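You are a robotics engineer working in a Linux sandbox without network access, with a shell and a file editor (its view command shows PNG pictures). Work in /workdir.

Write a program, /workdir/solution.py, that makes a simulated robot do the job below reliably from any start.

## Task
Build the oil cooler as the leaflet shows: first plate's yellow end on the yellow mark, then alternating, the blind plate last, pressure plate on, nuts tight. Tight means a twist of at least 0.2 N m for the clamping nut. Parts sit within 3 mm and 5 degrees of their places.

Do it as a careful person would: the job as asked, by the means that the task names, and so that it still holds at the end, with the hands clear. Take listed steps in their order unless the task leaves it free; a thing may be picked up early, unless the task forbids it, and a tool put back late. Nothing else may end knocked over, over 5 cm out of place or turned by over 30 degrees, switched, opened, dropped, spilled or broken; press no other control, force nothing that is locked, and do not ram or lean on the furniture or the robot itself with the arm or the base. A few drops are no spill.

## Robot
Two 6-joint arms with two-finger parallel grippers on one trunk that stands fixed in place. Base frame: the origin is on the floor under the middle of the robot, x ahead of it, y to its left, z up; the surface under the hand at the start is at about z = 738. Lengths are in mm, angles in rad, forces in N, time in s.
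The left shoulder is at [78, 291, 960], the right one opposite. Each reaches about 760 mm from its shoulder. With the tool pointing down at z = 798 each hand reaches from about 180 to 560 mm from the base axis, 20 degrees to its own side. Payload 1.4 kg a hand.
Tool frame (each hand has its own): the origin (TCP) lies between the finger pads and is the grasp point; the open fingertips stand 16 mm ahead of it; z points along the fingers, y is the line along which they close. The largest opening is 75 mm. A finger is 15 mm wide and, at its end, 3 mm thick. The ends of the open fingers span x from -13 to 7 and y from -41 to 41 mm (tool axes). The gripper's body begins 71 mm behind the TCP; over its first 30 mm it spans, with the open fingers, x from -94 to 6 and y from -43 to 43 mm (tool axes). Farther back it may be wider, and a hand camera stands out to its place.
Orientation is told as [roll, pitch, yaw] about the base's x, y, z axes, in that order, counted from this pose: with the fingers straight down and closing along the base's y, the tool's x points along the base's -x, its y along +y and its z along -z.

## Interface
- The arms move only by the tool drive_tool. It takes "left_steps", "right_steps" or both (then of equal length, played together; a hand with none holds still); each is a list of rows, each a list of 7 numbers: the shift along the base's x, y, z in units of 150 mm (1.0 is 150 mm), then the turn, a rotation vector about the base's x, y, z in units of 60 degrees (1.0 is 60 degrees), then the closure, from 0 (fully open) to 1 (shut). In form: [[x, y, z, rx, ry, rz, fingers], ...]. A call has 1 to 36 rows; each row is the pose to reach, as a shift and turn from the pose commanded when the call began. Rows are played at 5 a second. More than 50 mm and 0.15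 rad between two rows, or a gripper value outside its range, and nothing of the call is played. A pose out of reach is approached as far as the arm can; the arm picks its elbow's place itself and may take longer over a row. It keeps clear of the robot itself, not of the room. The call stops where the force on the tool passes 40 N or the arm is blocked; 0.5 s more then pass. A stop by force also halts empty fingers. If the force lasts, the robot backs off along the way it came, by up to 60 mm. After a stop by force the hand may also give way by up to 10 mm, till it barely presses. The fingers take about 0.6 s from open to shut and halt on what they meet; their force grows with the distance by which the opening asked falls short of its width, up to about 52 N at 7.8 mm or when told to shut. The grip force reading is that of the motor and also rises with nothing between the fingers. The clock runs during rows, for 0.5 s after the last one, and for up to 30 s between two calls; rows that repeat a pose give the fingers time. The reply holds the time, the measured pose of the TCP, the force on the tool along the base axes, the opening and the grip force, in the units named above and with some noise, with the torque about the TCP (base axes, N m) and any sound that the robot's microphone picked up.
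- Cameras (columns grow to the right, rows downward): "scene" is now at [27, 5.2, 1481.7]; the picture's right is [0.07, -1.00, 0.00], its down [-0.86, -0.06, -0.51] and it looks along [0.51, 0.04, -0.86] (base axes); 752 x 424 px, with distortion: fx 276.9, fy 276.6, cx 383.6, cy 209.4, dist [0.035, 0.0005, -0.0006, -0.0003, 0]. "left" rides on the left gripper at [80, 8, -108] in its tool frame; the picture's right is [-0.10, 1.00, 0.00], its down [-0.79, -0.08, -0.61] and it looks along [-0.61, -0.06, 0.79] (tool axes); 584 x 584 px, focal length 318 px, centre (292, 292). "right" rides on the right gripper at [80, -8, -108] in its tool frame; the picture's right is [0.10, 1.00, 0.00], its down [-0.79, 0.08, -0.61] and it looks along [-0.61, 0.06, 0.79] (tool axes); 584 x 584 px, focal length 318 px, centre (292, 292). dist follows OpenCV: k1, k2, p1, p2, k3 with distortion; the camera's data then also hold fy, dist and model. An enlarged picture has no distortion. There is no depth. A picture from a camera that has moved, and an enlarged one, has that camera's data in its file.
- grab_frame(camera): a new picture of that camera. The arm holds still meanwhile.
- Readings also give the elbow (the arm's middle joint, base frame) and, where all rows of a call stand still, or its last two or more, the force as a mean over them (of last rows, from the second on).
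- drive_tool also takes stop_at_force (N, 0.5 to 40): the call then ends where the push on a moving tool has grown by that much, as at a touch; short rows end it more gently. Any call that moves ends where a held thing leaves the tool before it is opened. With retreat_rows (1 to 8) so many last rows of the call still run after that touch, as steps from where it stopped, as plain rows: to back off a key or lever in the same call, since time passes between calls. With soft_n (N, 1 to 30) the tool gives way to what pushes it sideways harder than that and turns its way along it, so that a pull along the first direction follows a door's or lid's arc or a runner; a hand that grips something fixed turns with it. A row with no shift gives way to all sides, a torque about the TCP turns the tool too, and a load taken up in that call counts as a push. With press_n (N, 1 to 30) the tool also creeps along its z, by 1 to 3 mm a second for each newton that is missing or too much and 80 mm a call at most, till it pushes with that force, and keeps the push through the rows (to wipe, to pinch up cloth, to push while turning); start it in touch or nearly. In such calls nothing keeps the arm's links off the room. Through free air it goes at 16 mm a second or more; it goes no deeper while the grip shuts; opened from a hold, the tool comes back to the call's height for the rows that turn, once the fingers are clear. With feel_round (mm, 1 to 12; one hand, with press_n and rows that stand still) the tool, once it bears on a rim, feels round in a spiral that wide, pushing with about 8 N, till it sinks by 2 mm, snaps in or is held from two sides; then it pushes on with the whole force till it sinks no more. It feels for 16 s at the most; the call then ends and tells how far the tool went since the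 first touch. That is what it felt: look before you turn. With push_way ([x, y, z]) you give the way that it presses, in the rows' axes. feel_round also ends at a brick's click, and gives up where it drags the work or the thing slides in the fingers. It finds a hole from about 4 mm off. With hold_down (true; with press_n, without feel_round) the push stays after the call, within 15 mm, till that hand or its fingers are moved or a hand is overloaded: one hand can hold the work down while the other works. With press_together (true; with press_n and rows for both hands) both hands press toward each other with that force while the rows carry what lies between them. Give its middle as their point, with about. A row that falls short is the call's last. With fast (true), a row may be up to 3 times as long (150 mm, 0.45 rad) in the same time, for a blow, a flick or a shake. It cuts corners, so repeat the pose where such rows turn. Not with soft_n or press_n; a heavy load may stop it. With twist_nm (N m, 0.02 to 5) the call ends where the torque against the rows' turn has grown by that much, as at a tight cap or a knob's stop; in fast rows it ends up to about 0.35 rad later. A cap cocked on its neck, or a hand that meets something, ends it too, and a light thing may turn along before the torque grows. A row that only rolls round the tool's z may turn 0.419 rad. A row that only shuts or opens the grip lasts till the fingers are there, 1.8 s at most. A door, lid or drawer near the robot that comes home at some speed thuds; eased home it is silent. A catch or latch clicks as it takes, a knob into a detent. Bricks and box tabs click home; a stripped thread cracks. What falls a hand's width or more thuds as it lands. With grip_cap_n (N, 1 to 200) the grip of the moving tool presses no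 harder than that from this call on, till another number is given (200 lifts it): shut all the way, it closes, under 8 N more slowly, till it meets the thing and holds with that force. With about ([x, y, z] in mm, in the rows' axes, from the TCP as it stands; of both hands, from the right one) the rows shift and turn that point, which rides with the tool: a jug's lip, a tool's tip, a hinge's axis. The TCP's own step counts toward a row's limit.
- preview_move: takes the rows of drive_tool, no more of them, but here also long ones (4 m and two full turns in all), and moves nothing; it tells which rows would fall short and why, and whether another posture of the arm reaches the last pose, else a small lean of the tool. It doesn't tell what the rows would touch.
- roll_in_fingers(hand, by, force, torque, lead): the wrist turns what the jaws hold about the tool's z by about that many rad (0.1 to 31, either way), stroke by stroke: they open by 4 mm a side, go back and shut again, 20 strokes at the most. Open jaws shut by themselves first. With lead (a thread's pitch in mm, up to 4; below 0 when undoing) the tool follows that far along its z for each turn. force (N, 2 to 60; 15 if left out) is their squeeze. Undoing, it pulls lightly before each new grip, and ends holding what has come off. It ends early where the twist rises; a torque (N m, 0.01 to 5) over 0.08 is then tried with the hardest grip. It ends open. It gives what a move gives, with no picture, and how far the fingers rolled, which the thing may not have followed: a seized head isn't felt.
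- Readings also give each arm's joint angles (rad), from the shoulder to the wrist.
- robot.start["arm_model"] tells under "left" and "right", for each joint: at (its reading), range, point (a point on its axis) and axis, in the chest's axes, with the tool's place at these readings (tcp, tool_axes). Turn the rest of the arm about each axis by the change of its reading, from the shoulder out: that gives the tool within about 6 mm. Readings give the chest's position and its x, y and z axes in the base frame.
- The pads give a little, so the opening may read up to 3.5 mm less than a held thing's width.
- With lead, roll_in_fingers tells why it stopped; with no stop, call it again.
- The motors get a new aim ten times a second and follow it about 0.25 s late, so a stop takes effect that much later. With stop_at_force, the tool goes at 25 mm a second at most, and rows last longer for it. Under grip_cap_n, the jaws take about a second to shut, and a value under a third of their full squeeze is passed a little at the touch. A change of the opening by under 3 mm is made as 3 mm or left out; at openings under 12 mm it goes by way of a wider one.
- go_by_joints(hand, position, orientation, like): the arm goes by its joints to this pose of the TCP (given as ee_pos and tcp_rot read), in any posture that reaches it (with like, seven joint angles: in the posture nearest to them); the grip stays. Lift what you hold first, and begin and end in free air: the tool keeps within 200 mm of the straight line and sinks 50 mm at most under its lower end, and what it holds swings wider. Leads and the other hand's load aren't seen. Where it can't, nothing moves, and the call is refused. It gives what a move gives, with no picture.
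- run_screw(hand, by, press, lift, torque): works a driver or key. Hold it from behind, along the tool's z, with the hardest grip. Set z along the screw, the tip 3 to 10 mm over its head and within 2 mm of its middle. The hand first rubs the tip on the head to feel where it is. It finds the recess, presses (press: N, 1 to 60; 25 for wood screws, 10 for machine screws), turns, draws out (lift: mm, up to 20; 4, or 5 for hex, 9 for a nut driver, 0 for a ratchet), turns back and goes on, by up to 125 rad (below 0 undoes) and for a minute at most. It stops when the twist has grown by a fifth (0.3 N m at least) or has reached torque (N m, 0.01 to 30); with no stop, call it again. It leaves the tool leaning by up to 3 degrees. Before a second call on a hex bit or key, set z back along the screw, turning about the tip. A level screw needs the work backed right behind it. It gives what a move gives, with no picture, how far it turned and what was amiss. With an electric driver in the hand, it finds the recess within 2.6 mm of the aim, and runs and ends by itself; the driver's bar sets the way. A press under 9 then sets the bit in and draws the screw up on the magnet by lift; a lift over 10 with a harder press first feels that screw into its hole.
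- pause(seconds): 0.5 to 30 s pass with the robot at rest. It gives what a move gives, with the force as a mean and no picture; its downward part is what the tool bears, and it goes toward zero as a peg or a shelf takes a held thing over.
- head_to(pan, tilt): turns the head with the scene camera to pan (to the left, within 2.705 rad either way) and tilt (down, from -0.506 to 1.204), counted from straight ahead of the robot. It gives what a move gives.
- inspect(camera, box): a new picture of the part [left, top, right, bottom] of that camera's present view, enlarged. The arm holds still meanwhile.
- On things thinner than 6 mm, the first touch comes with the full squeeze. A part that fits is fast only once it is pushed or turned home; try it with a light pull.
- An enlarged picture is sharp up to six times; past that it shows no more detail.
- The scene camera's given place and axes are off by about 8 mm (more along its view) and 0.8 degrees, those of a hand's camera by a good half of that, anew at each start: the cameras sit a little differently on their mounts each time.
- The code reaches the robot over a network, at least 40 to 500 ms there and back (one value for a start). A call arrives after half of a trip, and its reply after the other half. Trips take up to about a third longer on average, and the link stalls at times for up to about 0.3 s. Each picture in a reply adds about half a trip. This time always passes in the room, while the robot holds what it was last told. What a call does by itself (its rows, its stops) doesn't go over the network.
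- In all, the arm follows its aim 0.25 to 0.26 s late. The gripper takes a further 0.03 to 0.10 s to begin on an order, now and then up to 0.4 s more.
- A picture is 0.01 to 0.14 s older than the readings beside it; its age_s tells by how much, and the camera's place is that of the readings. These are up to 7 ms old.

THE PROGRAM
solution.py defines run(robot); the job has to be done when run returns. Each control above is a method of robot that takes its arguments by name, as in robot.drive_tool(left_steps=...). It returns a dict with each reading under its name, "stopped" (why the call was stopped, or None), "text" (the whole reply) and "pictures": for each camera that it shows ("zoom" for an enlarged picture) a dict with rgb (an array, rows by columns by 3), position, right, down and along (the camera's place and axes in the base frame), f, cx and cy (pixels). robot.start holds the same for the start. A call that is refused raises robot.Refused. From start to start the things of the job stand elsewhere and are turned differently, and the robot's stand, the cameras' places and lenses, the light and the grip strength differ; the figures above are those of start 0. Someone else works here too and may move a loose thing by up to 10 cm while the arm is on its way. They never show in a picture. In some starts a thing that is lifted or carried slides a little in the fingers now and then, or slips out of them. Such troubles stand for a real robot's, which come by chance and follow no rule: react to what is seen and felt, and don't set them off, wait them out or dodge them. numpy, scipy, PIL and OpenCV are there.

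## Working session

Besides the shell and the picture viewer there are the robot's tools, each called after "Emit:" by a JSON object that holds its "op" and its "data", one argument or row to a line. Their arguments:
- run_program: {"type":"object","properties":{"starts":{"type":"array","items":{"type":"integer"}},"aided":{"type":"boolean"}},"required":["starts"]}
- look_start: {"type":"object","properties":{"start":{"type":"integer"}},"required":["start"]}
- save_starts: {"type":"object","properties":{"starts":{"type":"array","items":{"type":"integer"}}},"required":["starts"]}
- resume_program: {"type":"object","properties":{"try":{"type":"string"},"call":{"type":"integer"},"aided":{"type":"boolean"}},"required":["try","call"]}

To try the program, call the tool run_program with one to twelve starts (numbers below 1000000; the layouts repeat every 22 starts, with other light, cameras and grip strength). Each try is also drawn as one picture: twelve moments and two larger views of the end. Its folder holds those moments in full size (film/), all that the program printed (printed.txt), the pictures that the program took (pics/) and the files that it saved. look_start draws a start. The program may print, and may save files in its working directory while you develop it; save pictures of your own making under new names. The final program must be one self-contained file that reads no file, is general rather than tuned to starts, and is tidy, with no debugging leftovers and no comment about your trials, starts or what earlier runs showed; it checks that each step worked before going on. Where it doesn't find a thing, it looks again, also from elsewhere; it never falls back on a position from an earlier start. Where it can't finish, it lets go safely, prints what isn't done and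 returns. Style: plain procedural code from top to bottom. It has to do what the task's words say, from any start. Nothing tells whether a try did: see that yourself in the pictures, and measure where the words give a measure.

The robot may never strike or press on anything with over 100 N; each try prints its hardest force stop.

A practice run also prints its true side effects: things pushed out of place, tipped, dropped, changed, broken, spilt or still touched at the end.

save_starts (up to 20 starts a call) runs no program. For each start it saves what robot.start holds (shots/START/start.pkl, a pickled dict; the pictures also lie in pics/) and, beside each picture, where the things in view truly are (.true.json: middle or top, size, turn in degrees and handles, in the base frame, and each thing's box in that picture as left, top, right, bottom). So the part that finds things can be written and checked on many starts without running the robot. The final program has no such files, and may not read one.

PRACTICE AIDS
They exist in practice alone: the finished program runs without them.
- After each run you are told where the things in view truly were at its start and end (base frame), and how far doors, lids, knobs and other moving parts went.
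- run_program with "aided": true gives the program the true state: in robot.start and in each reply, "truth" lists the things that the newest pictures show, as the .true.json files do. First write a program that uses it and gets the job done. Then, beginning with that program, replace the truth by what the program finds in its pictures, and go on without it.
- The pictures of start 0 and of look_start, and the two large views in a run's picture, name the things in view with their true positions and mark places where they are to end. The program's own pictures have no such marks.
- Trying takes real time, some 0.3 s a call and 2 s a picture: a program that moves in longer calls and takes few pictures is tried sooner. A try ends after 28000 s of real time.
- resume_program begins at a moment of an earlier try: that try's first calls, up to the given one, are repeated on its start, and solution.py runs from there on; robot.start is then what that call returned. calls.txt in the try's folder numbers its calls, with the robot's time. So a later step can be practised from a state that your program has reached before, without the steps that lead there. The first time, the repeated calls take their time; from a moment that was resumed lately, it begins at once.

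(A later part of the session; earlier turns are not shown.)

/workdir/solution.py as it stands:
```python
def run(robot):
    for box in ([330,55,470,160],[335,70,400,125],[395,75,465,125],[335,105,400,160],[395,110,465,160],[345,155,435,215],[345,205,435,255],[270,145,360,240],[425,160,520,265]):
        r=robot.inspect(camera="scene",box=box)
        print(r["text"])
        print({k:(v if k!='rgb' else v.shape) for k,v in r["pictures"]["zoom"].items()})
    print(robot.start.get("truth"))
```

View /workdir/runs/003_start1/film.png

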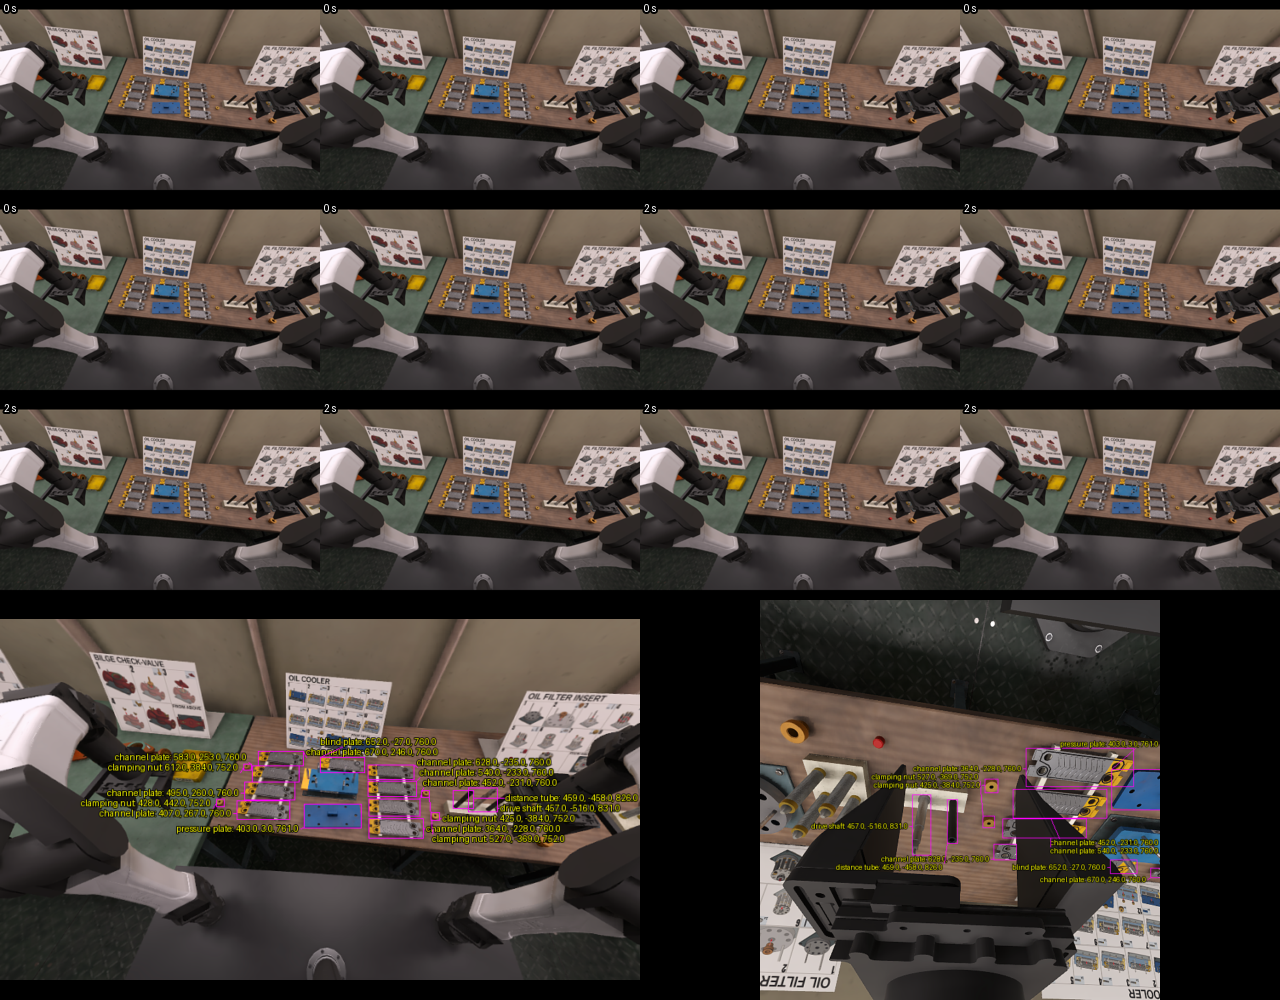

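View /workdir/runs/003_start1/pics/001_zoom.png

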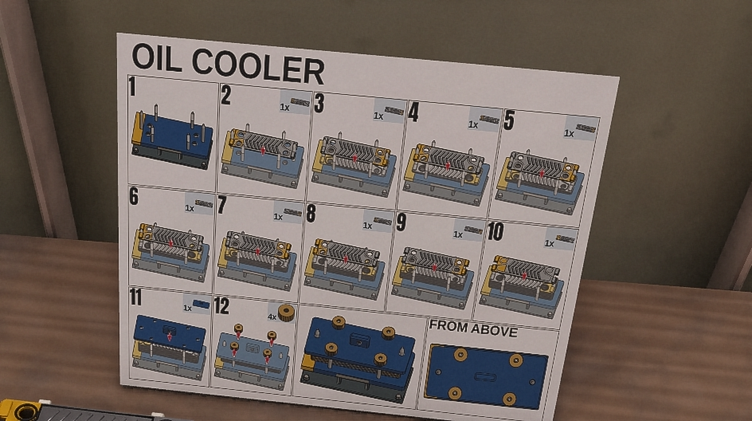

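View /workdir/runs/003_start1/pics/002_zoom.png

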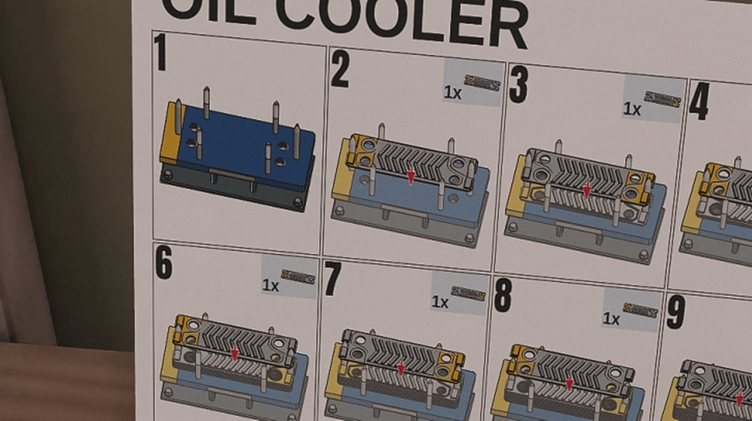

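View /workdir/runs/003_start1/pics/004_zoom.png

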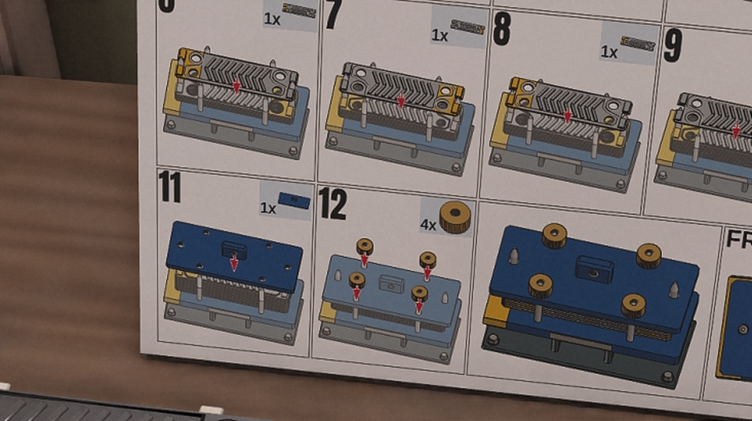

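View /workdir/runs/003_start1/pics/005_zoom.png

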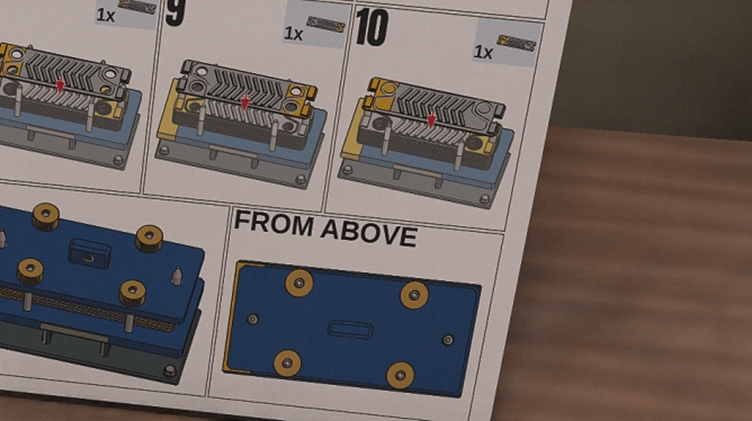

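View /workdir/runs/003_start1/pics/006_zoom.png

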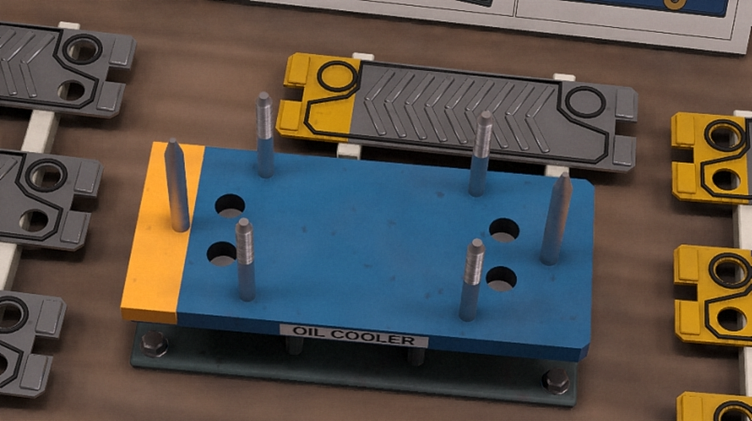

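View /workdir/runs/003_start1/pics/007_zoom.png

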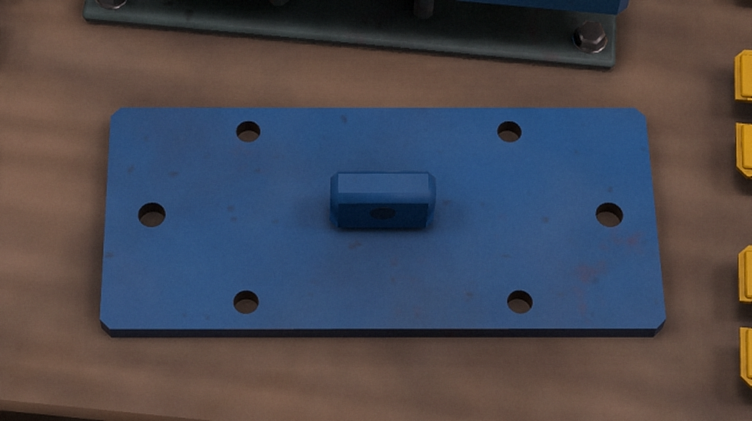

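View /workdir/runs/003_start1/pics/009_zoom.png

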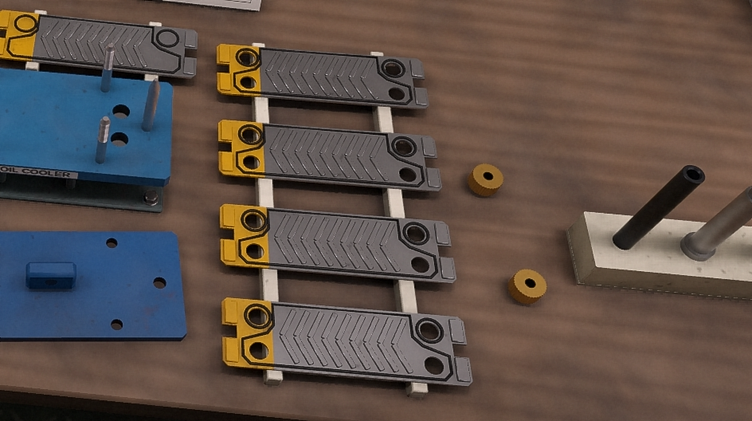

